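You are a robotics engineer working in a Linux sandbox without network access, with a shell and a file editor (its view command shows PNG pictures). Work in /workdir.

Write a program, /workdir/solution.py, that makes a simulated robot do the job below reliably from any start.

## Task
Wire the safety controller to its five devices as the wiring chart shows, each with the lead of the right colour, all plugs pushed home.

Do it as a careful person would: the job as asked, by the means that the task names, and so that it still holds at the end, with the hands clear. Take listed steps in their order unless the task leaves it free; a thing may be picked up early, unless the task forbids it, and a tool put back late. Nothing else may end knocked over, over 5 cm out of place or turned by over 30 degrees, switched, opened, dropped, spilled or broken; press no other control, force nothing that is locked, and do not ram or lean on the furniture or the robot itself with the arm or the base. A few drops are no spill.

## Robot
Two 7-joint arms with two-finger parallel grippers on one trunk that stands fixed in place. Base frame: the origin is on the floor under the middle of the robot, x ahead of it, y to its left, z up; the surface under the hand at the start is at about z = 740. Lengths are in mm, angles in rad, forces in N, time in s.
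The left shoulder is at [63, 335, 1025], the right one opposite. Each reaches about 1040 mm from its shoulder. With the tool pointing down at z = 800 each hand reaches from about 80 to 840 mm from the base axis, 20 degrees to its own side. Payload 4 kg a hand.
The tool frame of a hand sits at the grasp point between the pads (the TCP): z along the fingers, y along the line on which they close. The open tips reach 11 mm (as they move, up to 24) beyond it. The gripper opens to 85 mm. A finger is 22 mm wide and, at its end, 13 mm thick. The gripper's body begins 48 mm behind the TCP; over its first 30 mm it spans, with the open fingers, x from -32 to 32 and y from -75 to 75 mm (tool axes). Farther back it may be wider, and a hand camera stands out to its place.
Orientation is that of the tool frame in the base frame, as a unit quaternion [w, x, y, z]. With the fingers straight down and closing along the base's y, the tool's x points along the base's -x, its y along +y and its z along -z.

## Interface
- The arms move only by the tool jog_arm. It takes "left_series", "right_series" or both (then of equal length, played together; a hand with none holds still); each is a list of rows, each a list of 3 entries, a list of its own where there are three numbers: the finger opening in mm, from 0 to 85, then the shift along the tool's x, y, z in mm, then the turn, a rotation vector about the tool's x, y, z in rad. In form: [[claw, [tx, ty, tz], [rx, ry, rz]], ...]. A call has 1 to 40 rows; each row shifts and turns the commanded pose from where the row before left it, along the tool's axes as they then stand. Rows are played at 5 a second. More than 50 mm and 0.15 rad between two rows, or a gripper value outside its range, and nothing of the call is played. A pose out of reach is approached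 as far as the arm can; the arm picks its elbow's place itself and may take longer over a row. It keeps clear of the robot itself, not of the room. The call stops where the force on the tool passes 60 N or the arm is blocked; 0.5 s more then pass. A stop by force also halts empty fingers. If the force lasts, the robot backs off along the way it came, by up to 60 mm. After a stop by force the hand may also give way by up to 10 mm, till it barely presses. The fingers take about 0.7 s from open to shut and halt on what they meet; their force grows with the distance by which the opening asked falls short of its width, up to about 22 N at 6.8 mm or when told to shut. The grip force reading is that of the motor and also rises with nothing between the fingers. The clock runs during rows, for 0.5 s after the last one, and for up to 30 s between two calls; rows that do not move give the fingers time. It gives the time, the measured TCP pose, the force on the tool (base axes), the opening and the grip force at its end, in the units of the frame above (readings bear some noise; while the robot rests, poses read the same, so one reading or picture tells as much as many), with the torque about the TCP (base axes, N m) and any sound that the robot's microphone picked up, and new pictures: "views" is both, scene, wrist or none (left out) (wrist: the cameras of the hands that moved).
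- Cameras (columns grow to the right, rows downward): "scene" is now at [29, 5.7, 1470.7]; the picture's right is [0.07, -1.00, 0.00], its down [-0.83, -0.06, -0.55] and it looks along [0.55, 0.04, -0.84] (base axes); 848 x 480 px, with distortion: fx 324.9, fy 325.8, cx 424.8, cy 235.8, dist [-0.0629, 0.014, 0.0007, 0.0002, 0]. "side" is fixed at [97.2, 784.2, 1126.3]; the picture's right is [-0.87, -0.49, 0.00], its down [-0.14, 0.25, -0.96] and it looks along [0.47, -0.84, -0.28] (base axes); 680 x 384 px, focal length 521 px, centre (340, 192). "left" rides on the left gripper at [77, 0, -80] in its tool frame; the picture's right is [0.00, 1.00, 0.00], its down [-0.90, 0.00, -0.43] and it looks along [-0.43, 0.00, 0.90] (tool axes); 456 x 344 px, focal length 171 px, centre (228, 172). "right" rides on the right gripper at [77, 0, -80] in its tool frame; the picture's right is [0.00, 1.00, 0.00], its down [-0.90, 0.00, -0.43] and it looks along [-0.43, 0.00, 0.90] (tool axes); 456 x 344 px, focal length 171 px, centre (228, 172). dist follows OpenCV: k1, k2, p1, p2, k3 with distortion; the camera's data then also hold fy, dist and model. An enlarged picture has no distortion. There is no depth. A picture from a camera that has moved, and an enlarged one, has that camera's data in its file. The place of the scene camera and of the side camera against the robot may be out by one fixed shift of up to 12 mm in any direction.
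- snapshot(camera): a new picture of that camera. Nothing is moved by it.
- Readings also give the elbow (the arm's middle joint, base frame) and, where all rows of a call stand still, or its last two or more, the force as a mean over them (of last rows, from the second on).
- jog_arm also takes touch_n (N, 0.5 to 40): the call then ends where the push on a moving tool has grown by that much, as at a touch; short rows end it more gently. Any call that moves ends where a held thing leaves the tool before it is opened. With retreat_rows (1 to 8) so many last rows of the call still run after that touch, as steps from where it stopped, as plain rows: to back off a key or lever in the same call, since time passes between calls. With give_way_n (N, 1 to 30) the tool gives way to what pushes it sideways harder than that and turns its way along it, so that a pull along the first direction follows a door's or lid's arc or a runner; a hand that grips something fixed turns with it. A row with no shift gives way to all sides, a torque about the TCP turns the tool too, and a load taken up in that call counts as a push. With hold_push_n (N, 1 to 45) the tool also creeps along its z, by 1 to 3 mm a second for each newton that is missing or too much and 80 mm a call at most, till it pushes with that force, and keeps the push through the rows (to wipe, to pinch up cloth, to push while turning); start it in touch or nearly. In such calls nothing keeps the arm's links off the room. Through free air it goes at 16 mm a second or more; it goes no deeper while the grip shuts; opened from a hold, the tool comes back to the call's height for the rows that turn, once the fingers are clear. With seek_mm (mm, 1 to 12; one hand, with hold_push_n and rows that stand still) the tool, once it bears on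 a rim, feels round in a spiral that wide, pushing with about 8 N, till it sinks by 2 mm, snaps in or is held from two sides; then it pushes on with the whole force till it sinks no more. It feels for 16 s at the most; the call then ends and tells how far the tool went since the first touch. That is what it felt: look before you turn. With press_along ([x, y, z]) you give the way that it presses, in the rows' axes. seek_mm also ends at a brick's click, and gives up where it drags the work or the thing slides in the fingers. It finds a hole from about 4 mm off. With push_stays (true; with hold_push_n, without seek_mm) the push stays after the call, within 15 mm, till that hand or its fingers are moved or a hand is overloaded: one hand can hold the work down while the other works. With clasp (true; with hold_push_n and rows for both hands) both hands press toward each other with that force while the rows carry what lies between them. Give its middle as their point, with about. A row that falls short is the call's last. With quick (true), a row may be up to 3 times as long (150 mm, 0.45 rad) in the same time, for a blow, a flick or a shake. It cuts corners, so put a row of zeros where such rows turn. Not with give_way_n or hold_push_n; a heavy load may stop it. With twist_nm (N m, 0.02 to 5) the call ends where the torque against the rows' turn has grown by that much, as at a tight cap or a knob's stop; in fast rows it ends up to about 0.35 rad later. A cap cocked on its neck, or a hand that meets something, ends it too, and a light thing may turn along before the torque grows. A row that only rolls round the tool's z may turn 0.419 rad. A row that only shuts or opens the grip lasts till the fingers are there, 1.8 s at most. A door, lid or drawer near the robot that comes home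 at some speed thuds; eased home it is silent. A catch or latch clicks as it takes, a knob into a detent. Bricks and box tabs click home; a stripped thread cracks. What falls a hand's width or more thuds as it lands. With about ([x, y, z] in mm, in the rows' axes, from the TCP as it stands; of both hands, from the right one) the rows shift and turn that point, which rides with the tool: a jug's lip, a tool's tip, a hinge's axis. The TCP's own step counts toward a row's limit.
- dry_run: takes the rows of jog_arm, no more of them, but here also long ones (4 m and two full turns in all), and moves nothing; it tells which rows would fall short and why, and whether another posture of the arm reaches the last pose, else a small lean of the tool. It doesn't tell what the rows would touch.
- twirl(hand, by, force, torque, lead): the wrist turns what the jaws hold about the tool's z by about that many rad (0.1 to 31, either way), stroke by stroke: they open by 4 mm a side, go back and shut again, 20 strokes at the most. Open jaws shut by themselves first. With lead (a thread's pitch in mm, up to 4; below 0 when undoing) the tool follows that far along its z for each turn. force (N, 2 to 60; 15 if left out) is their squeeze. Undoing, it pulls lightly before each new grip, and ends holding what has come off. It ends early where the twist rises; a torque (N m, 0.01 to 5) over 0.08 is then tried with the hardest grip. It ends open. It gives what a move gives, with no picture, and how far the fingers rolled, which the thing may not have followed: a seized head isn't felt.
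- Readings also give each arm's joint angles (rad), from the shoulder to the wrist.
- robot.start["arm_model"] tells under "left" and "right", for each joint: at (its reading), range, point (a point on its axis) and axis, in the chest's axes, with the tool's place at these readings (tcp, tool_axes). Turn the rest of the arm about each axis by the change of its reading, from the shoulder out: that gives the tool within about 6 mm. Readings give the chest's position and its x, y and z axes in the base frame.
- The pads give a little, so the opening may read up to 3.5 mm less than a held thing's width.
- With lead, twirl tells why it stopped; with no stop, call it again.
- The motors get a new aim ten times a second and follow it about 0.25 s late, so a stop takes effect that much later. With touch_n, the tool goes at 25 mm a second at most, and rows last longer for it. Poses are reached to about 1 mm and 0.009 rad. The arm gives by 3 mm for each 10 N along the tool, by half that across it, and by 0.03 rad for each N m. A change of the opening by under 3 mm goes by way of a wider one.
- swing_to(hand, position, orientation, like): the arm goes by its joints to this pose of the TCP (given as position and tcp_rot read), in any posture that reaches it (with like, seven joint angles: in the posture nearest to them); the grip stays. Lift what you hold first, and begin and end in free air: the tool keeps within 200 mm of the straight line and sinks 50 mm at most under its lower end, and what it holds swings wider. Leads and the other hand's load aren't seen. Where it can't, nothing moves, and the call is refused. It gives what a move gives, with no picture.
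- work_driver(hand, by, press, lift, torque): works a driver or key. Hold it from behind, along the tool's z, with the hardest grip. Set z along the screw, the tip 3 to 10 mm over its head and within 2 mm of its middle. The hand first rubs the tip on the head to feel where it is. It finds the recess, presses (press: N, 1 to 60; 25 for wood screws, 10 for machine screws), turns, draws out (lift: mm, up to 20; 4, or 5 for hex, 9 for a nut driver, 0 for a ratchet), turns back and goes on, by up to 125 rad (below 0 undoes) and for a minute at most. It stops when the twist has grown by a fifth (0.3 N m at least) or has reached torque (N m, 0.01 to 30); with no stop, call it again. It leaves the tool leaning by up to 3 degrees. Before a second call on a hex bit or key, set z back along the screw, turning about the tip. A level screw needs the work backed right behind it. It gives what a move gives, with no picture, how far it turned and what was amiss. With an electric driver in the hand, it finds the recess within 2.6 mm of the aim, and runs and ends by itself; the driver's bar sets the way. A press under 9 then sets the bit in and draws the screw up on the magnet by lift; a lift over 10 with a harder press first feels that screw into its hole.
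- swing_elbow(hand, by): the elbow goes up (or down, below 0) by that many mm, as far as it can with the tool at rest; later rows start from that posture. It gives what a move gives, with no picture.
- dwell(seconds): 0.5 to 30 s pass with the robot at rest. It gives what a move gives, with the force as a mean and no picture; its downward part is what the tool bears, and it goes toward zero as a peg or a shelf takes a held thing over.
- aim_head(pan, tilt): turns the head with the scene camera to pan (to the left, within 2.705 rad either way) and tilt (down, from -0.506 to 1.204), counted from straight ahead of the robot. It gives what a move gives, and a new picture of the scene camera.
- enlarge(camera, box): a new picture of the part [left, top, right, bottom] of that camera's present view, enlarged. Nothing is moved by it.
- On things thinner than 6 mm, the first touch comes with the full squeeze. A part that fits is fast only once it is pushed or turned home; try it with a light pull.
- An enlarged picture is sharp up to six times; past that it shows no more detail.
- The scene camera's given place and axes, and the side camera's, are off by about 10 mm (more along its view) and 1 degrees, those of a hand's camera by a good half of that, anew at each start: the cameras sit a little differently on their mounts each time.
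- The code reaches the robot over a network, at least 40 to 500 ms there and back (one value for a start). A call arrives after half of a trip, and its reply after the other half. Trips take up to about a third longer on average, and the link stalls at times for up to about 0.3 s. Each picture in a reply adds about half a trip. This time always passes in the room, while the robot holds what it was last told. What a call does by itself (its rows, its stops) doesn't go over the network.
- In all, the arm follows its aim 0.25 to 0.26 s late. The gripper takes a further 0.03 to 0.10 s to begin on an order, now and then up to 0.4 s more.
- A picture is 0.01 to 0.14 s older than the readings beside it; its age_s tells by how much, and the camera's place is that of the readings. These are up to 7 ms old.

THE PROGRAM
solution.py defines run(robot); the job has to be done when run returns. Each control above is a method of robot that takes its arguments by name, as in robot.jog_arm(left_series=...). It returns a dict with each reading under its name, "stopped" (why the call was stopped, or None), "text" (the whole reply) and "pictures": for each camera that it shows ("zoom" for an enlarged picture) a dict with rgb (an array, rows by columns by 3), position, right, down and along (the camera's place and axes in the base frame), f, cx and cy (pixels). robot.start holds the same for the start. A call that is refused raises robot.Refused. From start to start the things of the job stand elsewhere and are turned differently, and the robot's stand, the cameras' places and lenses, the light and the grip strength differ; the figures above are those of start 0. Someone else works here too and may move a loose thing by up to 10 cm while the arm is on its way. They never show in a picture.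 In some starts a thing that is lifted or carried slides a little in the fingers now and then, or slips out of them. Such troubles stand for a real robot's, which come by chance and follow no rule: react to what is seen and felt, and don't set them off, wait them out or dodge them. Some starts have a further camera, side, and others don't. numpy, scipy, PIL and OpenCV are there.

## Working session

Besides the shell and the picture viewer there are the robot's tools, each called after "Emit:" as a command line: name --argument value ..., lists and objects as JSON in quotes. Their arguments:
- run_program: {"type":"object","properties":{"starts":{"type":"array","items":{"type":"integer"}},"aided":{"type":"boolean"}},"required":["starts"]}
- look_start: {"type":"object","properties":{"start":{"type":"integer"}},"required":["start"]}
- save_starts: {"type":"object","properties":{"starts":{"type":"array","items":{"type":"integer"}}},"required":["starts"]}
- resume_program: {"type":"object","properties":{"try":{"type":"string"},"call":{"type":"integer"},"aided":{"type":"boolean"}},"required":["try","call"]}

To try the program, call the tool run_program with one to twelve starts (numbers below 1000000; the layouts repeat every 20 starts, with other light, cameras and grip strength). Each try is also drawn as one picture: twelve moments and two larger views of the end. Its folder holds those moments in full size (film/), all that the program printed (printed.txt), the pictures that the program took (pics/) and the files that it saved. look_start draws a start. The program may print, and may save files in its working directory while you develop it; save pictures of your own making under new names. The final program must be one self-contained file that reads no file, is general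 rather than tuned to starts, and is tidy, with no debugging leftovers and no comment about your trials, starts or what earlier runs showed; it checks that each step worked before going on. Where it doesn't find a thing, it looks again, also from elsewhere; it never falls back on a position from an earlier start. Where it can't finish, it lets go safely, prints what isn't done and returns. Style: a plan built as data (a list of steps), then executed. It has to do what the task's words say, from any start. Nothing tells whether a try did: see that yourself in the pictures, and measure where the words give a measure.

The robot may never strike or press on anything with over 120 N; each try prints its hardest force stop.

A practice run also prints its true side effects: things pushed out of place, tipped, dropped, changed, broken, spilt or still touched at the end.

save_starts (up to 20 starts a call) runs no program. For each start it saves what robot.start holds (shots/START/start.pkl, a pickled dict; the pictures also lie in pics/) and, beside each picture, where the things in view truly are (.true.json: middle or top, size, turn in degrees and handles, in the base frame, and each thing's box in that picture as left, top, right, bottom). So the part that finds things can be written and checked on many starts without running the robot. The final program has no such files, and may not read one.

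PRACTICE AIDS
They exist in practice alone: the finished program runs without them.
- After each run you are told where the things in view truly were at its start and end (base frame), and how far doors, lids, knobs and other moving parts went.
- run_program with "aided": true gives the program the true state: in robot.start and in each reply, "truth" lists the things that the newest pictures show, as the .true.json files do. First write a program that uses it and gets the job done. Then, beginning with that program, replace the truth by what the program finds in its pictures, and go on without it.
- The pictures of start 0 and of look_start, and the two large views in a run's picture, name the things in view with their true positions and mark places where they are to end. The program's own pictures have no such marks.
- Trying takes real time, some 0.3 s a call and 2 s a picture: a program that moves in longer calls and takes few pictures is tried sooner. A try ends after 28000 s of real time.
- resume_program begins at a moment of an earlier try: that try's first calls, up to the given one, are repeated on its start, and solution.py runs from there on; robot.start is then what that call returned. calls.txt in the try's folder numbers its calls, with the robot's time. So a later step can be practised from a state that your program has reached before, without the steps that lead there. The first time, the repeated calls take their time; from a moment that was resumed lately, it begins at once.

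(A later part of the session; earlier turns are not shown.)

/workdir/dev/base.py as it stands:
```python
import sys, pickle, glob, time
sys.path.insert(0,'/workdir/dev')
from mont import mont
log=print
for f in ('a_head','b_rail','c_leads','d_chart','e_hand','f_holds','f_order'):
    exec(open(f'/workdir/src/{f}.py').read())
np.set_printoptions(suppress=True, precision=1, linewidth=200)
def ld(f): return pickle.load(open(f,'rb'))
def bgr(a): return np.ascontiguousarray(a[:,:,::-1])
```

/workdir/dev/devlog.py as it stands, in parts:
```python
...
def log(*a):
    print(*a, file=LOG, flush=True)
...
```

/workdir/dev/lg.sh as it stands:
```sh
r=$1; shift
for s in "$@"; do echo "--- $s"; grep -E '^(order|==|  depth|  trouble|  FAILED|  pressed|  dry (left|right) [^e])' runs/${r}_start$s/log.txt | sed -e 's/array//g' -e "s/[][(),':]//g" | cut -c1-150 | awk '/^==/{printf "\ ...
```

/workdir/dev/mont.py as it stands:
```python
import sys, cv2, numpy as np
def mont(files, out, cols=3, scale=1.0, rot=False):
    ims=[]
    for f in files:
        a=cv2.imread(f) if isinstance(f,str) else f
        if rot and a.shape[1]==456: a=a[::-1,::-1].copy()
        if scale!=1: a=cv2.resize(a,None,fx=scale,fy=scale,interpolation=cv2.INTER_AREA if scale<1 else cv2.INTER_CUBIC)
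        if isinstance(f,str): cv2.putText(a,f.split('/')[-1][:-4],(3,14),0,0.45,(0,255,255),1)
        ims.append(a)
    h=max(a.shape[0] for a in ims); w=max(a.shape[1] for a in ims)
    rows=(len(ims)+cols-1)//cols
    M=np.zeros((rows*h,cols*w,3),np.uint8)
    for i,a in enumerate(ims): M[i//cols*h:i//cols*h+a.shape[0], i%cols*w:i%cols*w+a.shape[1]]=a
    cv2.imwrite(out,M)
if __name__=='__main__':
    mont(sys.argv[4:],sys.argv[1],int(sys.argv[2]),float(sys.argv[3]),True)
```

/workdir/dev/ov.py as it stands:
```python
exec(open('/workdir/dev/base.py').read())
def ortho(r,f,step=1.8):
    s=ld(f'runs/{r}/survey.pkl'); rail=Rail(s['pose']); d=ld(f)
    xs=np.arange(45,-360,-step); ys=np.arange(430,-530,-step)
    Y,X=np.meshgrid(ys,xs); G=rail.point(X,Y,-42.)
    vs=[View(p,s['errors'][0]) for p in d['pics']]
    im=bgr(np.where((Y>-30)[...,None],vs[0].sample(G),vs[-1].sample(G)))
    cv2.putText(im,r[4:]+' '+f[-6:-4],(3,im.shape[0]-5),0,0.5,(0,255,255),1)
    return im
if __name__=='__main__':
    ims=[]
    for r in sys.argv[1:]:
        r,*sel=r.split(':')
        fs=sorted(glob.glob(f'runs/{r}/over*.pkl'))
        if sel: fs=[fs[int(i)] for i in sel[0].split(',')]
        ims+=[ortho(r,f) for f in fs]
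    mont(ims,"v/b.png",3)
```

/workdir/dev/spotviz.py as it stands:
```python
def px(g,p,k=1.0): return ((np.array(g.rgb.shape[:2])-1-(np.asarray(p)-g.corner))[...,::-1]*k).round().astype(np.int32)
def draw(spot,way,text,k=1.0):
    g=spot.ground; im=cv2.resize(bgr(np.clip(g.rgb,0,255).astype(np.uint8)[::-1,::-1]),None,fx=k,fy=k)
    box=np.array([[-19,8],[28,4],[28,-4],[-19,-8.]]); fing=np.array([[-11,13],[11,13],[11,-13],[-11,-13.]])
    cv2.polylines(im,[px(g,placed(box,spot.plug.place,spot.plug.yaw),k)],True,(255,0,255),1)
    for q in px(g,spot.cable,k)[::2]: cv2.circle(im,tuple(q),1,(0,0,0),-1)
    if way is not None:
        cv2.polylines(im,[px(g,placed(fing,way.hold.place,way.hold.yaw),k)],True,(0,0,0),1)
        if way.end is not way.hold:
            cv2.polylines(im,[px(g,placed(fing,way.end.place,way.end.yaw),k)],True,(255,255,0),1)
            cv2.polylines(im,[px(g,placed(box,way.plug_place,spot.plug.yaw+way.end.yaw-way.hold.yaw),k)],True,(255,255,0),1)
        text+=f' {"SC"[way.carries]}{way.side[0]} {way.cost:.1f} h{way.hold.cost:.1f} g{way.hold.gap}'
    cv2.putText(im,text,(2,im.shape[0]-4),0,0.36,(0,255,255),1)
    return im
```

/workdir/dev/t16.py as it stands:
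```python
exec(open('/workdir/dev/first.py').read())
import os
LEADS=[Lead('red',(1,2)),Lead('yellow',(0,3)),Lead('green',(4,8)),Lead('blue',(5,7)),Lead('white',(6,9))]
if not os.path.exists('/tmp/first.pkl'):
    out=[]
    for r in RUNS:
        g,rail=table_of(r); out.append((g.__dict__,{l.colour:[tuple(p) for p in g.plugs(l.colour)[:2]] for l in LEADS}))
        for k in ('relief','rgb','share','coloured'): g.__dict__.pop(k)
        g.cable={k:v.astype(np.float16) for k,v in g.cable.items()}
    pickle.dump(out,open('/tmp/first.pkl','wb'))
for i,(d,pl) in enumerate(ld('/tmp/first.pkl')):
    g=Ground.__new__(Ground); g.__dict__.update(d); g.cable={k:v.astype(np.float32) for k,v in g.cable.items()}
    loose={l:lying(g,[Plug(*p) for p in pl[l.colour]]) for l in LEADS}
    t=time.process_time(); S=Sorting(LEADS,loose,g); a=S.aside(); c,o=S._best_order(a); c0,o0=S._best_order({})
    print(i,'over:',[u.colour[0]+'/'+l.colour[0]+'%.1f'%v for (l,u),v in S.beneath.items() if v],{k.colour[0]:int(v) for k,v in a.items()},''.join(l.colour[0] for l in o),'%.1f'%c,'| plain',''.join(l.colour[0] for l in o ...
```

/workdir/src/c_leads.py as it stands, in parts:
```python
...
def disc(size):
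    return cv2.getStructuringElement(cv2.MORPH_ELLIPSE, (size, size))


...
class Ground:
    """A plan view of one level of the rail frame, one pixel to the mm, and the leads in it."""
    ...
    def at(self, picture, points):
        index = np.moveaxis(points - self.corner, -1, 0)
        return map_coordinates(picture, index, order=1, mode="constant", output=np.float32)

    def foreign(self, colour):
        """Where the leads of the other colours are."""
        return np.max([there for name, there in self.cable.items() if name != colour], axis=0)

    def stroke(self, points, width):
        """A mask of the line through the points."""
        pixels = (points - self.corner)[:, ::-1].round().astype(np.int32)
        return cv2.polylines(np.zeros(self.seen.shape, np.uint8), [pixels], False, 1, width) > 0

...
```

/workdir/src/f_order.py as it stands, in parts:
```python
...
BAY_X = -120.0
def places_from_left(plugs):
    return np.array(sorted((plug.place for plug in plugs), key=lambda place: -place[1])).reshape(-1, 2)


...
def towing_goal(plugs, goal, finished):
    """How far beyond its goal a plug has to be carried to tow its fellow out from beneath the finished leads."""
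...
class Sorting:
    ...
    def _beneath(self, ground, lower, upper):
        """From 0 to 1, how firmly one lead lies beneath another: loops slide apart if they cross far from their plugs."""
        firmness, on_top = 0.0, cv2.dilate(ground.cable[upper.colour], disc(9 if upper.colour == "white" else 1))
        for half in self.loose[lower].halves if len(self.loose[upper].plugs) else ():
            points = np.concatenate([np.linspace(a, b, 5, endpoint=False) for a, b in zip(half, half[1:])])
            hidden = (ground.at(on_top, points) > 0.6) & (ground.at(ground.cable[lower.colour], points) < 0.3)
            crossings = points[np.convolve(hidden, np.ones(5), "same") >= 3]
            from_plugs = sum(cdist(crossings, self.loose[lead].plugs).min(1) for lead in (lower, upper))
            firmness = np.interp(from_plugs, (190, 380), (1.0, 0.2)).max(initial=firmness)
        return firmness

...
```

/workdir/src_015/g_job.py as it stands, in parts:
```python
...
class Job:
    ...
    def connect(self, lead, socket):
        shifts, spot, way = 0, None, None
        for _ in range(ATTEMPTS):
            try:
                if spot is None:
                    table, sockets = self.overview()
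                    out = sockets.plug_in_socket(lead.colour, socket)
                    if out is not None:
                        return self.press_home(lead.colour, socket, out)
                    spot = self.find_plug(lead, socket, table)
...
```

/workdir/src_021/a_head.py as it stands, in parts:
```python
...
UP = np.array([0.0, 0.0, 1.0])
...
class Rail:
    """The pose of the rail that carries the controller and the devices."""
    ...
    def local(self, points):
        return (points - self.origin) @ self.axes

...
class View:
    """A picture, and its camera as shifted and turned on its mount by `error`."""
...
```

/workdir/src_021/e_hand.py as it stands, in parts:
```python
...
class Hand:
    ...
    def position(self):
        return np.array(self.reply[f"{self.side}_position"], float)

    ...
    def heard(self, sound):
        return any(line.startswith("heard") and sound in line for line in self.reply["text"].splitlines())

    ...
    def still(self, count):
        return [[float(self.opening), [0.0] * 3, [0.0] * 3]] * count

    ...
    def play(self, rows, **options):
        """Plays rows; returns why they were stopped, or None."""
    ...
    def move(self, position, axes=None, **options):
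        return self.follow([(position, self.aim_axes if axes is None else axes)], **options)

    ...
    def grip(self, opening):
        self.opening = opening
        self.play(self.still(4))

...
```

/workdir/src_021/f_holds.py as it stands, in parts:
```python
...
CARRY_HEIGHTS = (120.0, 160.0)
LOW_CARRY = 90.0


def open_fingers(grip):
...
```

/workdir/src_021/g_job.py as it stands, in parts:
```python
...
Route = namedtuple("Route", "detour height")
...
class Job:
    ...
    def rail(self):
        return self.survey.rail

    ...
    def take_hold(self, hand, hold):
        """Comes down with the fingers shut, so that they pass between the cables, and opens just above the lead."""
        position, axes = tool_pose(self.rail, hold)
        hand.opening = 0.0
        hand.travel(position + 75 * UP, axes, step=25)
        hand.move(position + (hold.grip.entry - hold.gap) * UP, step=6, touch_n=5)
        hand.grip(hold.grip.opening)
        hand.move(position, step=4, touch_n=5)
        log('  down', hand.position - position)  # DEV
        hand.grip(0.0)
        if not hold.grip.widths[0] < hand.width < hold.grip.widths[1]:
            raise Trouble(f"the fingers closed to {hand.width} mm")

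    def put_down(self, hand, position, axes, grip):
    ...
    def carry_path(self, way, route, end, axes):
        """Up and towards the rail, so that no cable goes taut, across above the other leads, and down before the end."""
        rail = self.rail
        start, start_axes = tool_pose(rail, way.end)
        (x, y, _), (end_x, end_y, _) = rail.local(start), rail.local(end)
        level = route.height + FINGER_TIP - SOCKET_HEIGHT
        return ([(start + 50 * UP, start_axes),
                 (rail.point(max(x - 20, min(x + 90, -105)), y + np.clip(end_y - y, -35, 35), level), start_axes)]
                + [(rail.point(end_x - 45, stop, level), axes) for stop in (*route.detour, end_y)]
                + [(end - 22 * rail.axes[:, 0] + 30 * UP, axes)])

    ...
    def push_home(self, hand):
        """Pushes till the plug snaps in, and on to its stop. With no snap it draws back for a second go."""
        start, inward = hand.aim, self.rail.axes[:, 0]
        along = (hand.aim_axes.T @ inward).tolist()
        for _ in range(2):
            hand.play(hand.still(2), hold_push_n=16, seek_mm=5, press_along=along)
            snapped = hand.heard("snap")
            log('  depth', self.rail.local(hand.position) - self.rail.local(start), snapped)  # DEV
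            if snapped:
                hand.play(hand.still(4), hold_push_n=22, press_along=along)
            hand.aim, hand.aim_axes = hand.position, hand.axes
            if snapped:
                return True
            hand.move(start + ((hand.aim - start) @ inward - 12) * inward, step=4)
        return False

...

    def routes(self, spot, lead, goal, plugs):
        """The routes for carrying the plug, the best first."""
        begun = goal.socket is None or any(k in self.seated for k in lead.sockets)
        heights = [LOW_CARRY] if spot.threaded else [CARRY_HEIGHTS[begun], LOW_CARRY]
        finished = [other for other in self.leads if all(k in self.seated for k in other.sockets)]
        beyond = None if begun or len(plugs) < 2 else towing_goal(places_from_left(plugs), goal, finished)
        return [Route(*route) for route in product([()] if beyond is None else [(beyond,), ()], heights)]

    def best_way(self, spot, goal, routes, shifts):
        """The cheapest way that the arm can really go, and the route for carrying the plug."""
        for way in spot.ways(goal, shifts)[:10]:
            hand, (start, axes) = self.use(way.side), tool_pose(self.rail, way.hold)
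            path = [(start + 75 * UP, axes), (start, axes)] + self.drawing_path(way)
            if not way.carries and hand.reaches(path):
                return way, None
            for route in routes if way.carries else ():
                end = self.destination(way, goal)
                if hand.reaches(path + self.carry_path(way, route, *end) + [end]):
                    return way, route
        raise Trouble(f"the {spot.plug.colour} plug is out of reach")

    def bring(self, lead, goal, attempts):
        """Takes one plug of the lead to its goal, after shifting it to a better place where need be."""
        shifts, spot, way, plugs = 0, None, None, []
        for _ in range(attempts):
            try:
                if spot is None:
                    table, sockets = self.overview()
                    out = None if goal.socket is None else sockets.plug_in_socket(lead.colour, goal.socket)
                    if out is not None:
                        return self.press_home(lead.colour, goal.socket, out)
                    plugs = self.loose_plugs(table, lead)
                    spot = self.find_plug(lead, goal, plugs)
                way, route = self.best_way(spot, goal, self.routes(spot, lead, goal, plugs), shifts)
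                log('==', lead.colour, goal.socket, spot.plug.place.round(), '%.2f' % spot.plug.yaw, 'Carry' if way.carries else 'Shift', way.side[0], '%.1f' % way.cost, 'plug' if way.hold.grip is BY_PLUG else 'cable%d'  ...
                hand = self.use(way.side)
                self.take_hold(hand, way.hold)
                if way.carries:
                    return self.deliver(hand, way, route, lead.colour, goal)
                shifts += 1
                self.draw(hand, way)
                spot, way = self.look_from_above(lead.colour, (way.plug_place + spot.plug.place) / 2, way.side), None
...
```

```bash
cd /workdir; python - <<'E'
s=open('src/f_order.py').read()
s=s.replace("""            hidden = (ground.at(on_top, points) > 0.6) & (ground.at(ground.cable[lower.colour], points) < 0.3)
""","""            hidden = (ground.at(on_top, points) > 0.6) & (ground.at(others, points) < 0.3)
""").replace("""        firmness, on_top = 0.0, cv2.dilate(ground.cable[upper.colour], disc(9 if upper.colour == "white" else 1))
""","""        on_top = cv2.dilate(ground.cable[upper.colour], disc(9 if upper.colour == "white" else 1))
        others, firmness = ground.foreign(upper.colour), 0.0
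""")
open('src/f_order.py','w').write(s)

s=open('src/g_job.py').read()
def rep(a,b,new):
    global s
    i=s.index(a); j=s.index(b,i) if b else len(s)
    s=s[:i]+new+s[j:]
s=s.replace('''        hand.grip(hold.grip.opening)
        hand.move(position, step=4, touch_n=5)
''','''        hand.grip(hold.grip.opening)
        if hand.move(position, step=4, touch_n=5) and hand.position[2] > position[2] + 2.5:
            log('  wider', hand.position - position)  # DEV
            hand.move(position + (hold.grip.entry - hold.gap + 2) * UP, step=6)
            hand.grip(hold.grip.opening + 14)
            hand.move(position, step=4, touch_n=5)
''').replace('''        """Comes down with the fingers shut, so that they pass between the cables, and opens just above the lead."""''',
'''        """Comes down with the fingers shut, so that they pass between the cables, and opens just above the lead.

        If a finger lands on something, it opens wider.
        """''')
rep("        for _ in range(2):\n            hand.play(hand.still(2), hold_push_n=16","            hand.aim, hand.aim_axes = hand.position",'''        for _ in range(2):
            hand.play(hand.still(2), hold_push_n=16, seek_mm=5, press_along=along)
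            snapped = hand.heard("snap")
            log('  depth', self.rail.local(hand.position) - self.rail.local(start), snapped)  # DEV
            hand.play(hand.still(4 if snapped else 8), hold_push_n=22, press_along=along)
            snapped = snapped or hand.heard("snap")
''')
rep("    def routes(self","    def best_way",'''    def routes(self, spot, lead, goal, table, plugs):
        """The routes for carrying the plug, the best first. A low one disturbs least the leads that cross its cable."""
        begun = goal.socket is None or any(k in self.seated for k in lead.sockets)
        heights = [LOW_CARRY] if spot.threaded else [CARRY_HEIGHTS[begun], LOW_CARRY]
        track = table.stroke(np.array([spot.plug.place, (BAY_X, goal.y)]), 45)
        if goal.socket is None and (table.foreign(lead.colour)[track] > 0.5).sum() < 100:
            heights = [SKIMMING]
        finished = [other for other in self.leads if all(k in self.seated for k in other.sockets)]
        beyond = None if begun or len(plugs) < 2 else towing_goal(places_from_left(plugs), goal, finished)
        return [Route(*route) for route in product([()] if beyond is None else [(beyond,), ()], heights)]

''')
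s=s.replace("self.routes(spot, lead, goal, plugs)","self.routes(spot, lead, goal, table, plugs)")
s=s.replace("shifts, spot, way, plugs = 0, None, None, []","shifts, spot, way = 0, None, None")
s=s.replace("return ([(start + 50 * UP, start_axes),","return ([(start + min(50, route.height) * UP, start_axes),")
open('src/g_job.py','w').write(s)
s=open('src/f_holds.py').read()
s=s.replace("LOW_CARRY = 90.0\n","LOW_CARRY = 90.0\nSKIMMING = 35.0\n")
open('src/f_holds.py','w').write(s)
E
python dev/t16.py; ./build.sh
```

```text
0 over: ['b/r1.0', 'w/g1.0', 'g/w0.3'] {'w': -395} brygw 2.7 | plain wbryg 3.9 0.2s
1 over: ['b/r0.6', 'w/y0.2', 'r/b0.2'] {'w': -395} brygw 2.7 | plain brygw 4.4 0.2s
2 over: [] {'w': -430} brygw 2.3 | plain wbryg 4.1 0.2s
3 over: ['w/g0.6'] {'w': -395} brygw 2.4 | plain brywg 3.6 0.2s
4 over: ['w/g0.2', 'g/w0.9'] {'g': -395} wbryg 3.7 | plain brygw 4.3 0.2s
5 over: ['b/y1.0', 'w/y0.6', 'y/b0.3'] {'w': -395} brygw 3.5 | plain wbryg 4.8 0.2s
6 over: ['b/r1.0', 'r/b0.3'] {'w': -395} brygw 2.3 | plain wbryg 3.1 0.2s
7 over: ['g/w0.6'] {} brygw 3.2 | plain brygw 3.2 0.2s
8 over: [] {'w': -395} brygw 2.9 | plain brygw 4.4 0.2s
9 over: [] {'w': -417} brygw 2.1 | plain brygw 3.5 0.2s
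10 over: ['w/y0.4', 'y/b0.5', 'w/b0.3'] {'w': -395} ybgrw 3.8 | plain ygwbr 5.3 0.2s
11 over: ['r/b0.6'] {'r': 310, 'w': -395} brygw 3.6 | plain brygw 5.6 0.2s
12 over: ['b/y1.0', 'w/y1.0', 'y/b0.6'] {'w': -395} brygw 3.6 | plain wbryg 4.9 0.1s
13 over: ['b/y0.8', 'w/y0.6'] {'w': -395} brygw 2.4 | plain wbryg 4.3 0.2s
14 over: ['w/y0.8'] {'w': -395} brygw 2.6 | plain wbryg 4.4 0.2s
15 over: ['b/y0.6', 'y/b1.0'] {'w': -395} brygw 4.8 | plain wbryg 5.6 0.2s
16 over: ['y/w1.0'] {'w': -412} brygw 3.8 | plain rywbg 4.5 0.1s
17 over: ['w/y0.5'] {'w': -430} brygw 2.9 | plain wbryg 4.9 0.1s
18 over: [] {'w': -415} brygw 2.1 | plain wbryg 3.4 0.2s
19 over: ['r/b0.8'] {'w': -395} brygw 2.8 | plain brygw 4.2 0.2s
```

Emit:
run_program --starts '[80,63,66,68,69,73,74,78,79,84]'

```text
start 80: the program ran to its end; ended at 1414 s after 531 calls; force stops 0; side effects: none; picture: runs/022_start80/film.png
truly, at the start (base frame, mm): red lead middle [451.0, 256.0, 743.0]; red plug middle [540.0, 349.0, 748.0], turned -57.0 degrees; red plug middle [574.0, 299.0, 748.0], turned -55.0 degrees; yellow lead middle [420.0, 104.0, 743.0]; yellow plug middle [544.0, 140.0, 748.0], turned -87.0 degrees; yellow plug middle [547.0, 80.0, 748.0], turned -87.0 degrees; green lead middle [405.0, -91.0, 744.0]; green plug middle [525.0, -140.0, 748.0], turned -125.0 degrees; green plug middle [491.0, -189.0, 748.0], turned -124.0 degrees; blue lead middle [408.0, 240.0, 745.0]; blue plug middle [539.0, 241.0, 748.0], turned -98.0 degrees; blue plug middle [523.0, 184.0, 748.0], turned -101.0 degrees; white lead middle [357.0, -65.0, 745.0]; white plug middle [465.0, 21.0, 748.0], turned -64.0 degrees; white plug middle [477.0, -43.0, 748.0], turned -65.0 degrees; wiring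 chart middle [806.0, 90.0, 913.0], turned -90.0 degrees
truly, at the end (base frame, mm): red lead middle [504.0, 247.0, 766.0]; red plug middle [626.0, 285.0, 791.0], turned -90.0 degrees; red plug middle [627.0, 202.0, 791.0], turned -90.0 degrees; yellow lead middle [511.0, 267.0, 770.0]; yellow plug middle [627.0, 365.0, 791.0], turned -90.0 degrees; yellow plug middle [627.0, 167.0, 791.0], turned -92.0 degrees; green lead middle [520.0, 13.0, 765.0]; green plug middle [627.0, 130.0, 790.0], turned -89.0 degrees; green plug middle [626.0, -105.0, 790.0], turned -90.0 degrees; blue lead middle [506.0, 37.0, 761.0]; blue plug middle [626.0, 95.0, 790.0], turned -91.0 degrees; blue plug middle [627.0, -25.0, 790.0], turned -90.0 degrees; white lead middle [543.0, -57.0, 768.0]; white plug middle [627.0, -185.0, 791.0], turned -91.0 degrees; white plug middle [626.0, 58.0, 790.0], turned -89.0 degrees
green 8 the lead caught on something
white 9 the plug did not snap in
white 9 the fingers closed to 0.0 mm
white 9 the plug did not snap in
white 9 the plug did not snap in
white 9 the plug did not snap in
All five leads are wired and their plugs are home.
1412.5

start 63: the program ran to its end; ended at 897 s after 322 calls; force stops 0; side effects: none; picture: runs/022_start63/film.png
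truly, at the start (base frame, mm): red lead middle [502.0, 347.0, 743.0]; red plug middle [629.0, 371.0, 748.0], turned -93.0 degrees; red plug middle [627.0, 311.0, 748.0], turned -93.0 degrees; yellow lead middle [486.0, 85.0, 743.0]; yellow plug middle [614.0, 80.0, 748.0], turned -107.0 degrees; yellow plug middle [600.0, 22.0, 748.0], turned -110.0 degrees; green lead middle [366.0, -97.0, 741.0]; green plug middle [496.0, -91.0, 748.0], turned -101.0 degrees; green plug middle [484.0, -150.0, 748.0], turned -101.0 degrees; blue lead middle [505.0, 169.0, 743.0]; blue plug middle [631.0, 206.0, 748.0], turned -85.0 degrees; blue plug middle [631.0, 146.0, 748.0], turned -87.0 degrees; white lead middle [503.0, -109.0, 744.0]; white plug middle [631.0, -109.0, 748.0], turned -100.0 degrees; white plug middle [621.0, -168.0, 748.0], turned -100.0 degrees
truly, at the end (base frame, mm): red lead middle [554.0, 196.0, 766.0]; red plug middle [677.0, 235.0, 791.0], turned -90.0 degrees; red plug middle [677.0, 152.0, 790.0], turned -90.0 degrees; yellow lead middle [561.0, 216.0, 770.0]; yellow plug middle [677.0, 315.0, 791.0], turned -90.0 degrees; yellow plug middle [677.0, 116.0, 791.0], turned -91.0 degrees; green lead middle [571.0, -38.0, 775.0]; green plug middle [677.0, 80.0, 790.0], turned -90.0 degrees; green plug middle [677.0, -155.0, 791.0], turned -91.0 degrees; blue lead middle [556.0, -16.0, 763.0]; blue plug middle [677.0, 44.0, 790.0], turned -89.0 degrees; blue plug middle [677.0, -75.0, 790.0], turned -90.0 degrees; white lead middle [578.0, -110.0, 781.0]; white plug middle [677.0, 8.0, 789.0], turned -90.0 degrees; white plug middle [677.0, -235.0, 791.0], turned -91.0 degrees
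All five leads are wired and their plugs are home.
895.0

start 66: the program ran to its end; ended at 3064 s after 1148 calls; force stops 0; side effects: none; picture: runs/022_start66/film.png
truly, at the start (base frame, mm): red lead middle [489.0, 92.0, 744.0]; red plug middle [586.0, 174.0, 748.0], turned -70.0 degrees; red plug middle [617.0, 122.0, 748.0], turned -60.0 degrees; yellow lead middle [518.0, -95.0, 743.0]; yellow plug middle [643.0, -60.0, 748.0], turned -88.0 degrees; yellow plug middle [645.0, -120.0, 748.0], turned -88.0 degrees; green lead middle [361.0, -305.0, 740.0]; green plug middle [486.0, -291.0, 748.0], turned -98.0 degrees; green plug middle [485.0, -350.0, 748.0], turned -97.0 degrees; blue lead middle [459.0, 51.0, 743.0]; blue plug middle [589.0, 50.0, 748.0], turned -102.0 degrees; blue plug middle [575.0, -7.0, 748.0], turned -104.0 degrees; white lead middle [397.0, -225.0, 743.0]; white plug middle [519.0, -174.0, 748.0], turned -80.0 degrees; white plug middle [523.0, -233.0, 748.0], turned -84.0 degrees
truly, at the end (base frame, mm): red lead middle [576.0, 12.0, 773.0]; red plug middle [677.0, 85.0, 790.0], turned -89.0 degrees; red plug middle [676.0, 3.0, 790.0], turned -92.0 degrees; yellow lead middle [565.0, 53.0, 765.0]; yellow plug middle [677.0, 165.0, 790.0], turned -90.0 degrees; yellow plug middle [676.0, -34.0, 791.0], turned -90.0 degrees; green lead middle [530.0, -224.0, 761.0]; green plug middle [677.0, -305.0, 790.0], turned 90.0 degrees; green plug middle [592.0, -76.0, 748.0], turned 133.0 degrees; blue lead middle [568.0, -125.0, 762.0]; blue plug middle [676.0, -105.0, 789.0], turned -91.0 degrees; blue plug middle [677.0, -224.0, 789.0], turned -92.0 degrees; white lead middle [513.0, -352.0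, 755.0]; white plug middle [518.0, -191.0, 748.0], turned -23.0 degrees; white plug middle [677.0, -385.0, 790.0], turned -90.0 degrees
white None the white plug is out of reach
white None the white plug is out of reach
white None the white plug is out of reach
white None the white plug is out of reach
white 6 the white plug is out of reach
white 6 the white plug is out of reach
white 6 the white plug is out of reach
white 6 the white plug is out of reach
white 6 the white plug is out of reach
white 6 the white plug is out of reach
white 6 the white plug is out of reach
white 6 the white plug is out of reach
white 6 the white plug is out of reach
yellow 3 the plug did not snap in
yellow 3 the plug did not snap in
green 4 the fingers closed to 24.4 mm
yellow 3 the plug did not snap in
yellow 3 the lead caught on something
white 6 the white plug is out of reach
white 6 the white plug is out of reach
white 6 the white plug is out of reach
white 6 the white plug is out of reach
white 6 the white plug is out of reach
white 6 the white plug is out of reach
white 6 the white plug is out of reach
white 6 the white plug is out of reach
white 6 the white plug is out of reach
white 6 the white plug is out of reach
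white 6 the white plug is out of reach
white 6 the white plug is out of reach
white 6 the white plug is out of reach
white 6 the white plug is out of reach
white 6 the white plug is out of reach
white 6 the white plug is out of reach
white 6 the white plug is out of reach
white 6 the white plug is out of reach
white 6 the white plug is out of reach
white 6 the white plug is out of reach
white 6 the white plug is out of reach
white 6 the white plug is out of reach
white 6 the white plug is out of reach
white 6 the white plug is out of reach
white 6 the white plug is out of reach
white 6 the white plug is out of reach
white 6 the white plug is out of reach
green 4 the plug did not snap in
green 4 the fingers closed to 0.2 mm
Not done: plug the white lead into its controller
Not done: plug the green lead into its controller

start 68: the program ran to its end; ended at 790 s after 300 calls; force stops 0; side effects: none; picture: runs/022_start68/film.png
truly, at the start (base frame, mm): red lead middle [450.0, 191.0, 743.0]; red plug middle [580.0, 186.0, 748.0], turned -105.0 degrees; red plug middle [564.0, 128.0, 748.0], turned -105.0 degrees; yellow lead middle [508.0, -152.0, 743.0]; yellow plug middle [626.0, -98.0, 748.0], turned -79.0 degrees; yellow plug middle [637.0, -157.0, 748.0], turned -79.0 degrees; green lead middle [526.0, -366.0, 743.0]; green plug middle [652.0, -336.0, 748.0], turned -90.0 degrees; green plug middle [652.0, -396.0, 748.0], turned -90.0 degrees; blue lead middle [447.0, -17.0, 743.0]; blue plug middle [569.0, 28.0, 748.0], turned -83.0 degrees; blue plug middle [576.0, -31.0, 748.0], turned -83.0 degrees; white lead middle [477.0, -256.0, 743.0]; white plug middle [598.0, -209.0, 748.0], turned -83.0 degrees; white plug middle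 [605.0, -269.0, 748.0], turned -83.0 degrees
truly, at the end (base frame, mm): red lead middle [554.0, 46.0, 766.0]; red plug middle [677.0, 85.0, 791.0], turned -90.0 degrees; red plug middle [677.0, 2.0, 790.0], turned -90.0 degrees; yellow lead middle [561.0, 66.0, 770.0]; yellow plug middle [677.0, 165.0, 791.0], turned -90.0 degrees; yellow plug middle [677.0, -34.0, 791.0], turned -90.0 degrees; green lead middle [567.0, -186.0, 769.0]; green plug middle [677.0, -70.0, 791.0], turned -90.0 degrees; green plug middle [677.0, -305.0, 791.0], turned -90.0 degrees; blue lead middle [557.0, -173.0, 762.0]; blue plug middle [677.0, -106.0, 789.0], turned -89.0 degrees; blue plug middle [677.0, -225.0, 790.0], turned -90.0 degrees; white lead middle [568.0, -262.0, 771.0]; white plug middle [677.0, -142.0, 791.0], turned -90.0 degrees; white plug middle [677.0, -385.0, 791.0], turned -90.0 degrees
All five leads are wired and their plugs are home.
789.1

start 69: the program ran to its end; ended at 1114 s after 394 calls; force stops 0; side effects: none; picture: runs/022_start69/film.png
truly, at the start (base frame, mm): red lead middle [368.0, 216.0, 743.0]; red plug middle [490.0, 259.0, 748.0], turned -84.0 degrees; red plug middle [497.0, 200.0, 748.0], turned -84.0 degrees; yellow lead middle [414.0, -43.0, 743.0]; yellow plug middle [518.0, 33.0, 748.0], turned -67.0 degrees; yellow plug middle [541.0, -22.0, 748.0], turned -67.0 degrees; green lead middle [371.0, -299.0, 743.0]; green plug middle [485.0, -238.0, 748.0], turned -76.0 degrees; green plug middle [500.0, -296.0, 748.0], turned -76.0 degrees; blue lead middle [383.0, 133.0, 743.0]; blue plug middle [512.0, 150.0, 748.0], turned -96.0 degrees; blue plug middle [506.0, 90.0, 748.0], turned -96.0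 degrees; white lead middle [317.0, -141.0, 743.0]; white plug middle [439.0, -95.0, 748.0], turned -83.0 degrees; white plug middle [446.0, -154.0, 748.0], turned -83.0 degrees; wiring chart middle [755.0, -25.0, 913.0], turned -91.0 degrees
truly, at the end (base frame, mm): red lead middle [454.0, 150.0, 765.0]; red plug middle [577.0, 185.0, 790.0], turned -90.0 degrees; red plug middle [577.0, 102.0, 790.0], turned -90.0 degrees; yellow lead middle [424.0, 193.0, 755.0]; yellow plug middle [577.0, 265.0, 790.0], turned -90.0 degrees; yellow plug middle [491.0, 65.0, 748.0], turned -111.0 degrees; green lead middle [467.0, -86.0, 769.0]; green plug middle [577.0, 30.0, 790.0], turned -90.0 degrees; green plug middle [577.0, -205.0, 790.0], turned -90.0 degrees; blue lead middle [456.0, -62.0, 763.0]; blue plug middle [577.0, -6.0, 790.0], turned -91.0 degrees; blue plug middle [577.0, -124.0, 790.0], turned -92.0 degrees; white lead middle [468.0, -162.0, 768.0]; white plug middle [577.0, -42.0, 790.0], turned -90.0 degrees; white plug middle [577.0, -285.0, 790.0], turned -90.0 degrees
Not done: plug the yellow lead into its controller

start 73: the program ran to its end; ended at 837 s after 280 calls; force stops 0; side effects: none; picture: runs/022_start73/film.png
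truly, at the start (base frame, mm): red lead middle [432.0, 269.0, 743.0]; red plug middle [560.0, 251.0, 748.0], turned -111.0 degrees; red plug middle [538.0, 195.0, 748.0], turned -111.0 degrees; yellow lead middle [477.0, 12.0, 743.0]; yellow plug middle [605.0, 19.0, 748.0], turned -96.0 degrees; yellow plug middle [598.0, -39.0, 748.0], turned -100.0 degrees; green lead middle [446.0, -240.0, 743.0]; green plug middle [576.0, -244.0, 748.0], turned -105.0 degrees; green plug middle [560.0, -302.0, 748.0], turned -105.0 degrees; blue lead middle [508.0, 71.0, 745.0]; blue plug middle [624.0, 133.0, 748.0], turned -72.0 degrees; blue plug middle [634.0, 77.0, 748.0], turned -76.0 degrees; white lead middle [513.0, -128.0, 743.0]; white plug middle [637.0, -90.0, 748.0], turned -86.0 degrees; white plug middle [641.0, -150.0, 748.0], turned -86.0 degrees
truly, at the end (base frame, mm): red lead middle [554.0, 146.0, 766.0]; red plug middle [677.0, 185.0, 791.0], turned -90.0 degrees; red plug middle [677.0, 102.0, 790.0], turned -90.0 degrees; yellow lead middle [561.0, 166.0, 771.0]; yellow plug middle [677.0, 265.0, 791.0], turned -90.0 degrees; yellow plug middle [677.0, 67.0, 791.0], turned -91.0 degrees; green lead middle [566.0, -86.0, 770.0]; green plug middle [677.0, 30.0, 791.0], turned -90.0 degrees; green plug middle [677.0, -205.0, 791.0], turned -90.0 degrees; blue lead middle [556.0, -66.0, 765.0]; blue plug middle [677.0, -6.0, 791.0], turned -90.0 degrees; blue plug middle [677.0, -125.0, 790.0], turned -90.0 degrees; white lead middle [568.0, -162.0, 771.0]; white plug middle [677.0, -42.0, 791.0], turned -90.0 degrees; white plug middle [677.0, -285.0, 791.0], turned -90.0 degrees
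All five leads are wired and their plugs are home.
834.4

start 74: the program ran to its end; ended at 750 s after 288 calls; force stops 0; side effects: none; picture: runs/022_start74/film.png
truly, at the start (base frame, mm): red lead middle [390.0, 380.0, 743.0]; red plug middle [515.0, 415.0, 748.0], turned -88.0 degrees; red plug middle [518.0, 355.0, 748.0], turned -88.0 degrees; yellow lead middle [373.0, 49.0, 743.0]; yellow plug middle [486.0, 113.0, 748.0], turned -74.0 degrees; yellow plug middle [503.0, 56.0, 748.0], turned -79.0 degrees; green lead middle [416.0, -167.0, 743.0]; green plug middle [542.0, -135.0, 748.0], turned -89.0 degrees; green plug middle [543.0, -195.0, 748.0], turned -89.0 degrees; blue lead middle [370.0, 211.0, 743.0]; blue plug middle [498.0, 231.0, 748.0], turned -94.0 degrees; blue plug middle [494.0, 171.0, 748.0], turned -94.0 degrees; white lead middle [353.0, -2.0, 745.0]; white plug middle [505.0, -28.0, 748.0], turned -105.0 degrees; white plug middle [427.0, -62.0, 748.0], turned -91.0 degrees; wiring chart middle [756.0, 90.0, 913.0], turned -90.0 degrees
truly, at the end (base frame, mm): red lead middle [454.0, 247.0, 764.0]; red plug middle [577.0, 285.0, 790.0], turned -90.0 degrees; red plug middle [577.0, 202.0, 790.0], turned -90.0 degrees; yellow lead middle [461.0, 264.0, 769.0]; yellow plug middle [577.0, 365.0, 790.0], turned -90.0 degrees; yellow plug middle [576.0, 167.0, 790.0], turned -91.0 degrees; green lead middle [467.0, 14.0, 769.0]; green plug middle [577.0, 131.0, 790.0], turned -91.0 degrees; green plug middle [577.0, -105.0, 790.0], turned -90.0 degrees; blue lead middle [455.0, 35.0, 764.0]; blue plug middle [577.0, 94.0, 790.0], turned -90.0 degrees; blue plug middle [576.0, -25.0, 790.0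], turned -89.0 degrees; white lead middle [469.0, -62.0, 768.0]; white plug middle [577.0, 58.0, 790.0], turned -90.0 degrees; white plug middle [577.0, -185.0, 790.0], turned -90.0 degrees
All five leads are wired and their plugs are home.
748.8

start 78: the program ran to its end; ended at 854 s after 293 calls; force stops 0; side effects: none; picture: runs/022_start78/film.png
truly, at the start (base frame, mm): red lead middle [364.0, 313.0, 743.0]; red plug middle [493.0, 328.0, 748.0], turned -97.0 degrees; red plug middle [486.0, 268.0, 748.0], turned -97.0 degrees; yellow lead middle [288.0, 19.0, 743.0]; yellow plug middle [401.0, 81.0, 748.0], turned -75.0 degrees; yellow plug middle [417.0, 24.0, 748.0], turned -75.0 degrees; green lead middle [328.0, -206.0, 743.0]; green plug middle [457.0, -219.0, 748.0], turned -109.0 degrees; green plug middle [437.0, -275.0, 748.0], turned -109.0 degrees; blue lead middle [342.0, 198.0, 743.0]; blue plug middle [471.0, 186.0, 748.0], turned -109.0 degrees; blue plug middle [452.0, 129.0, 748.0], turned -109.0 degrees; white lead middle [346.0, -83.0, 743.0]; white plug middle [476.0, -75.0, 748.0], turned -100.0 degrees; white plug middle [466.0, -134.0, 748.0], turned -100.0 degrees; wiring chart middle [713.0, 46.0, 913.0], turned -90.0 degrees
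truly, at the end (base frame, mm): red lead middle [404.0, 197.0, 765.0]; red plug middle [527.0, 235.0, 790.0], turned -91.0 degrees; red plug middle [527.0, 153.0, 790.0], turned -91.0 degrees; yellow lead middle [411.0, 218.0, 769.0]; yellow plug middle [527.0, 315.0, 790.0], turned -90.0 degrees; yellow plug middle [526.0, 117.0, 790.0], turned -93.0 degrees; green lead middle [417.0, -36.0, 769.0]; green plug middle [527.0, 80.0, 790.0], turned -90.0 degrees; green plug middle [527.0, -155.0, 790.0], turned -90.0 degrees; blue lead middle [406.0, -16.0, 764.0]; blue plug middle [527.0, 44.0, 790.0], turned -90.0 degrees; blue plug middle [527.0, -75.0, 790.0], turned -90.0 degrees; white lead middle [419.0, -113.0, 768.0]; white plug middle [527.0, 9.0, 790.0], turned -91.0 degrees; white plug middle [527.0, -236.0, 790.0], turned -88.0 degrees
All five leads are wired and their plugs are home.
851.7

start 79: the program ran to its end; ended at 685 s after 261 calls; force stops 0; side effects: none; picture: runs/022_start79/film.png
truly, at the start (base frame, mm): red lead middle [350.0, 174.0, 745.0]; red plug middle [440.0, 259.0, 748.0], turned -62.0 degrees; red plug middle [480.0, 213.0, 748.0], turned -67.0 degrees; yellow lead middle [355.0, 17.0, 743.0]; yellow plug middle [484.0, 30.0, 748.0], turned -98.0 degrees; yellow plug middle [476.0, -30.0, 748.0], turned -98.0 degrees; green lead middle [331.0, -207.0, 743.0]; green plug middle [461.0, -208.0, 748.0], turned -104.0 degrees; green plug middle [446.0, -266.0, 748.0], turned -104.0 degrees; blue lead middle [362.0, 124.0, 743.0]; blue plug middle [487.0, 157.0, 748.0], turned -84.0 degrees; blue plug middle [489.0, 98.0, 748.0], turned -88.0 degrees; white lead middle [418.0, -124.0, 743.0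]; white plug middle [546.0, -99.0, 748.0], turned -92.0 degrees; white plug middle [543.0, -159.0, 748.0], turned -92.0 degrees; wiring chart middle [762.0, 48.0, 913.0], turned -90.0 degrees
truly, at the end (base frame, mm): red lead middle [454.0, 147.0, 766.0]; red plug middle [577.0, 185.0, 791.0], turned -90.0 degrees; red plug middle [577.0, 102.0, 790.0], turned -90.0 degrees; yellow lead middle [461.0, 167.0, 770.0]; yellow plug middle [577.0, 265.0, 791.0], turned -90.0 degrees; yellow plug middle [577.0, 66.0, 791.0], turned -90.0 degrees; green lead middle [466.0, -87.0, 770.0]; green plug middle [577.0, 30.0, 790.0], turned -88.0 degrees; green plug middle [577.0, -205.0, 791.0], turned -90.0 degrees; blue lead middle [456.0, -68.0, 765.0]; blue plug middle [577.0, -6.0, 791.0], turned -89.0 degrees; blue plug middle [577.0, -125.0, 790.0], turned -90.0 degrees; white lead middle [468.0, -161.0, 771.0]; white plug middle [577.0, -42.0, 791.0], turned -90.0 degrees; white plug middle [577.0, -285.0, 791.0], turned -90.0 degrees
All five leads are wired and their plugs are home.
683.3

start 84: the program ran to its end; ended at 709 s after 269 calls; force stops 0; side effects: none; picture: runs/022_start84/film.png
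truly, at the start (base frame, mm): red lead middle [493.0, 304.0, 743.0]; red plug middle [610.0, 361.0, 748.0], turned -78.0 degrees; red plug middle [623.0, 302.0, 748.0], turned -78.0 degrees; yellow lead middle [466.0, -10.0, 743.0]; yellow plug middle [558.0, 81.0, 748.0], turned -59.0 degrees; yellow plug middle [589.0, 29.0, 748.0], turned -59.0 degrees; green lead middle [446.0, -224.0, 744.0]; green plug middle [571.0, -193.0, 748.0], turned -90.0 degrees; green plug middle [573.0, -252.0, 748.0], turned -89.0 degrees; blue lead middle [435.0, 149.0, 743.0]; blue plug middle [558.0, 190.0, 748.0], turned -85.0 degrees; blue plug middle [563.0, 130.0, 748.0], turned -85.0 degrees; white lead middle [491.0, -158.0, 744.0]; white plug middle [591.0, -76.0, 748.0], turned -64.0 degrees; white plug middle [617.0, -130.0, 748.0], turned -64.0 degrees
truly, at the end (base frame, mm): red lead middle [554.0, 197.0, 764.0]; red plug middle [677.0, 235.0, 790.0], turned -90.0 degrees; red plug middle [677.0, 152.0, 790.0], turned -90.0 degrees; yellow lead middle [561.0, 216.0, 768.0]; yellow plug middle [677.0, 315.0, 790.0], turned -90.0 degrees; yellow plug middle [677.0, 116.0, 790.0], turned -90.0 degrees; green lead middle [567.0, -41.0, 767.0]; green plug middle [677.0, 80.0, 790.0], turned -90.0 degrees; green plug middle [677.0, -155.0, 790.0], turned -90.0 degrees; blue lead middle [556.0, -15.0, 763.0]; blue plug middle [677.0, 44.0, 790.0], turned -90.0 degrees; blue plug middle [676.0, -75.0, 790.0], turned -89.0 degrees; white lead middle [579.0, -98.0, 768.0]; white plug middle [677.0, 8.0, 790.0], turned -89.0 degrees; white plug middle [677.0, -235.0, 790.0], turned -90.0 degrees
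All five leads are wired and their plugs are home.
707.4
```

```bash
cd /workdir; cp -r src src_022; bash dev/lg.sh 022 69 | cut -c1-200 | tail -12; grep -E 'look' runs/022_start69/log.txt | sed -e 's/np.float64//g; s/array//g' | sed -n 9,16p | cut -c1-150; bash dev/lg.sh 022 66 | head -5 | cut -c1-230; grep dry runs/022_start66/log.txt | sed -n 2,8p | cut -c1-170; python dev/ov.py 022_start69:8,9 022_start66:2,3 022_start80:2,3,-12,-11,-9
```

```text
== red 1 -100. 229. 0.58 Carry l 0.0 plug 1.5 h160 | depth 16.3 0.2 1. True
== yellow 0 -75. 4. 0.40 Carry l 0.0 plug 1.5 h120 via309 | depth 16.5 0.5 1.2 True
== yellow 3 -58. -21. -0.98 Shift l 4.6 cable52 0.5 -60. 40. 0.00
== yellow 3 -115. 20. -0.90 Carry r 0.0 plug 1.5 h90 | depth 17.6 -0.5 0.2 True
== green 4 -107. -267. 0.28 Carry r 0.0 plug 1.5 h120 | depth 18.5 0.7 0.5 True
== green 8 -96. -290. -1.14 Carry r 0.1 plug 1.5 h160 | depth 16.3 0.8 1.2 True
== white 6 -114. -417. 0.03 Carry r 0.1 plug 1.5 h120 | depth 19.1 0.6 0.7 True | FAILED plug the white lead into its device no loose white plug is in sight |order y! w9 | pressed yellow 3 7.0 | depth
== white 9 -126. -387. -1.27 Carry r 0.1 plug 1.5 h160 | depth 18.7 0.5 1.3 True |order y3
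== yellow 3 -101. 35. -0.39 Carry r 0.0 plug 1.5 h90 | depth 19. 1. 1.7 True |order y! | pressed yellow 3 3.0 | depth 0.3 1.7 1.4 False | depth 0.7 2.3 0.6 False | FAILED press the yellow plug home th

r1:0.5 r2:0.5 y0:0.5 y3:7.0 g4:1.5 g8:1.5 b5:1.0 b7:1.5 w6:0.5 w9:NoneE r1:0.5 r2:0.5 y0:0.5 y3:NoneE g4:1.5 g8:1.0 b5:1.0 b7:1.5 w6:0.5 w9:0.5 r1:1.0 r2:0.5 y0:0.5 y3:3.0 g4:1.5 g8:1.0 b5:1.0 b7:1.5 
 2 heard: pop' 11 heard: snap' 
  look left [-87.6  -1.3] 0.0 [(([-115.4,   19.8]), (-0.9), (0.94))]
  look right [-107.2 -267.3] 0.0 [(([ -91.5, -325.1]), (0.27), (0.91)), (([-106.7, -266.9]), (0.28), (0.88))]
  look right [ -96.1 -290.9] 0.0 [(([ -95.6, -289.7]), (-1.14), (0.91))]
  look right [-123.  -418.8] 0.0 [(([-113.8, -417.2]), (0.03), (0.82)), (([-117.4, -478.1]), (-0.21), (0.7))]
  look right [-126.8 -377.7] 0.0 []
  look left [-90. 330.] 0.0 []
  look right [-90. 130.] 0.0 []
  look right [-90. -70.] 0.0 []
--- 66
 |order aside {white -395}
== white None -169. -165. 0.11 Carry r 0.1 plug 1.5 h35 | trouble the white plug is out of reach | trouble the white plug is out of reach | trouble the white plug is out of reach | trouble the white plug is out of reach | FAILED l
== white 9 -110. -456. -0.32 Carry r 0.0 plug 1.5 h120 | depth 18.8 0.7 1.2 True
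== blue 7 -117. 63. -0.24 Carry r 0.0 plug 1.5 h120 | depth 18.5 0.8 1.2 True
  dry right every row is in reach
  dry right every row is in reach
  dry right every row is in reach
  dry left every row is in reach
  dry left every row is in reach
  dry left every row is in reach
  dry left every row is in reach
```

View /workdir/v/b.png

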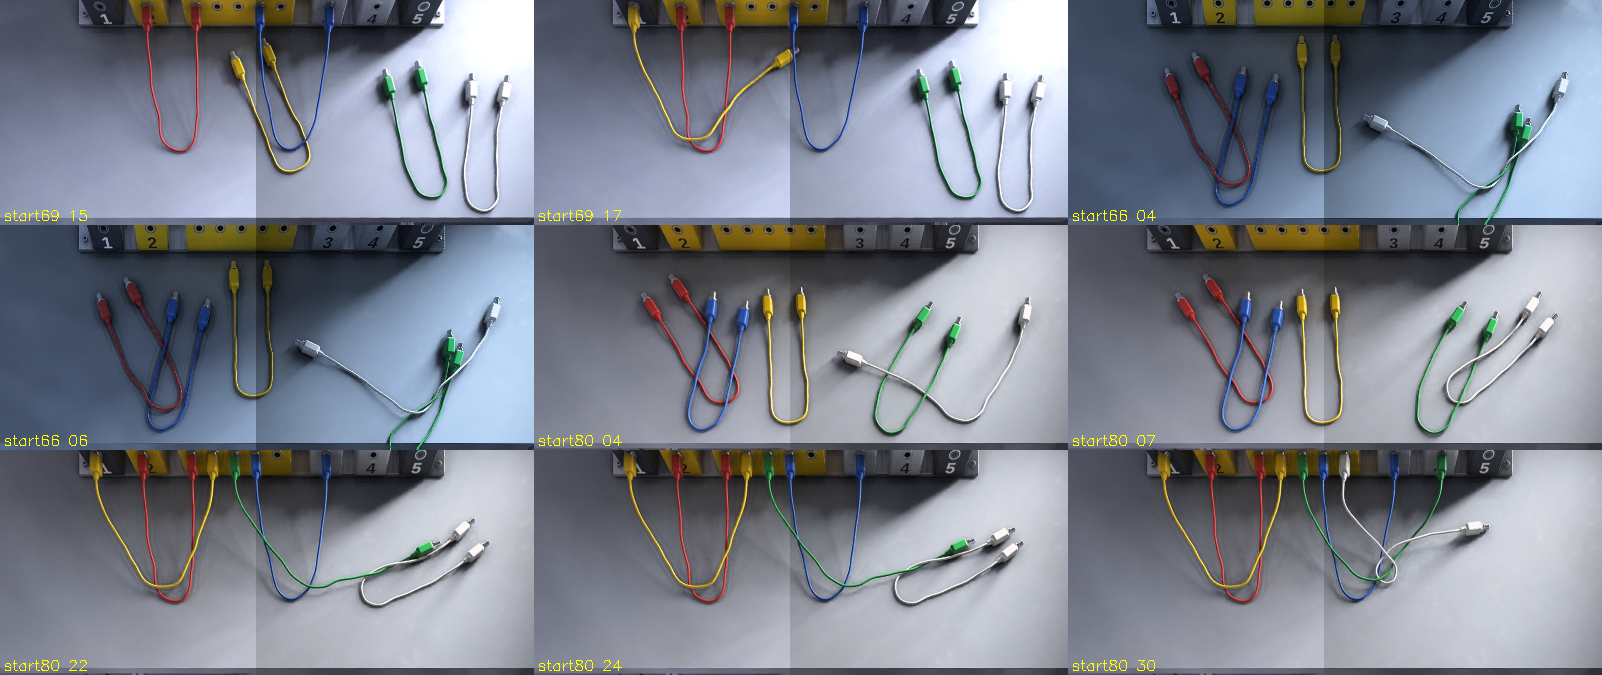

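```bash
cd /workdir; grep -A14 -m1 'pressed yellow' runs/022_start69/log.txt | sed -e "s/[][(),':]//g" -e 's/stopped in row.*hand//' | tr -s ' ' | cut -c1-120; grep -B1 -E 'look right \[-126.8' runs/022_start69/log.txt | head -2; grep -E 'look' runs/022_start66/log.txt | sed -e 's/np.float64//g; s/array//g' | sed -n 2,2p | cut -c1-150; python dev/nv.py 022_start66:5 022_start69:29,30,31; cp v/a.png v/c.png; cat > dev/t20.py <<'E'
exec(open('/workdir/dev/base.py').read())
ims=[]
for a in sys.argv[1:]:
    r,i=a.split(':'); s=ld(f'runs/{r}/survey.pkl'); rail=Rail(s['pose']); d=ld(sorted(glob.glob(f'runs/{r}/over*.pkl'))[int(i)])
    g=Ground([View(p,s['errors'][0]) for p in d['pics']],rail,(-120,15),(-345,265),level=0.0)
    im=cv2.resize(bgr(np.clip(g.rgb,0,255).astype(np.uint8))[::-1,::-1][:90],None,fx=2.6,fy=2.6,interpolation=cv2.INTER_CUBIC)
    ims.append(im)
ims.append(cv2.resize(cv2.imread('v/c.png'),(ims[0].shape[1],int(cv2.imread('v/c.png').shape[0]*ims[0].shape[1]/cv2.imread('v/c.png').shape[1]))))
cv2.imwrite('v/a.png',np.vstack(ims))
E
python dev/t20.py 022_start69:-9 
```

```text
 pressed yellow 3 7.0
 left t 860.2 p 563.3 65.4 810.9 F -6.8 9.0 -7.7 w 15.9 None 
 depth 1.7 -0.3 2.1 False
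 left t 862.6 p 563.6 65. 811.3 F -21.8 13.6 -3.7 w 16.3 None 
 left t 864.2 p 563.1 65.1 810.7 F -3.2 8.6 -5.9 w 16.3 None 
 left t 872.4 p 563.3 65.8 808.9 F -1.0 -0.6 0.6 w 16.3 it sank and bears again or is held from two sides; the commanded
 depth 1.7 0.1 0.1 False
 left t 874.8 p 564. 65.5 808.9 F -22.8 4.6 6.5 w 16.3 None 
 left t 876.4 p 563.7 65.4 808.3 F -1.6 0.2 0.4 w 16.3 None 
 left t 878.0 p 539.7 65.3 808.1 F -0.8 0.0 0.0 w 16.3 None heard pop 
 left t 881.2 p 536.5 65.6 868.1 F -0.5 -1.2 -0.2 w 16.3 None 7
 left t 888.0 p 471.9 65.1 778.9 F -0.7 -0.5 -0.1 w 16.3 None 7
 left t 889.8 p 475.2 65.1 767.3 F -0.3 0.9 0.9 w 16.3 the force on the tool changed by as much as was asked; the comman
 left t 891.6 p 475.2 65.1 767.3 F 0.5 -0.3 -0.4 w 33.8 None 
 left t 897.6 p 475.8 66.4 883.4 F -0.2 0.1 -0.5 w 33.8 None 3
  kept near027
  look right [-126.8 -377.7] 0.0 []
  look right [-174.1 -124.3] 0.0 [(([-175.9, -126.7]), (1.14), (0.92))]
[0.  0.2]
```

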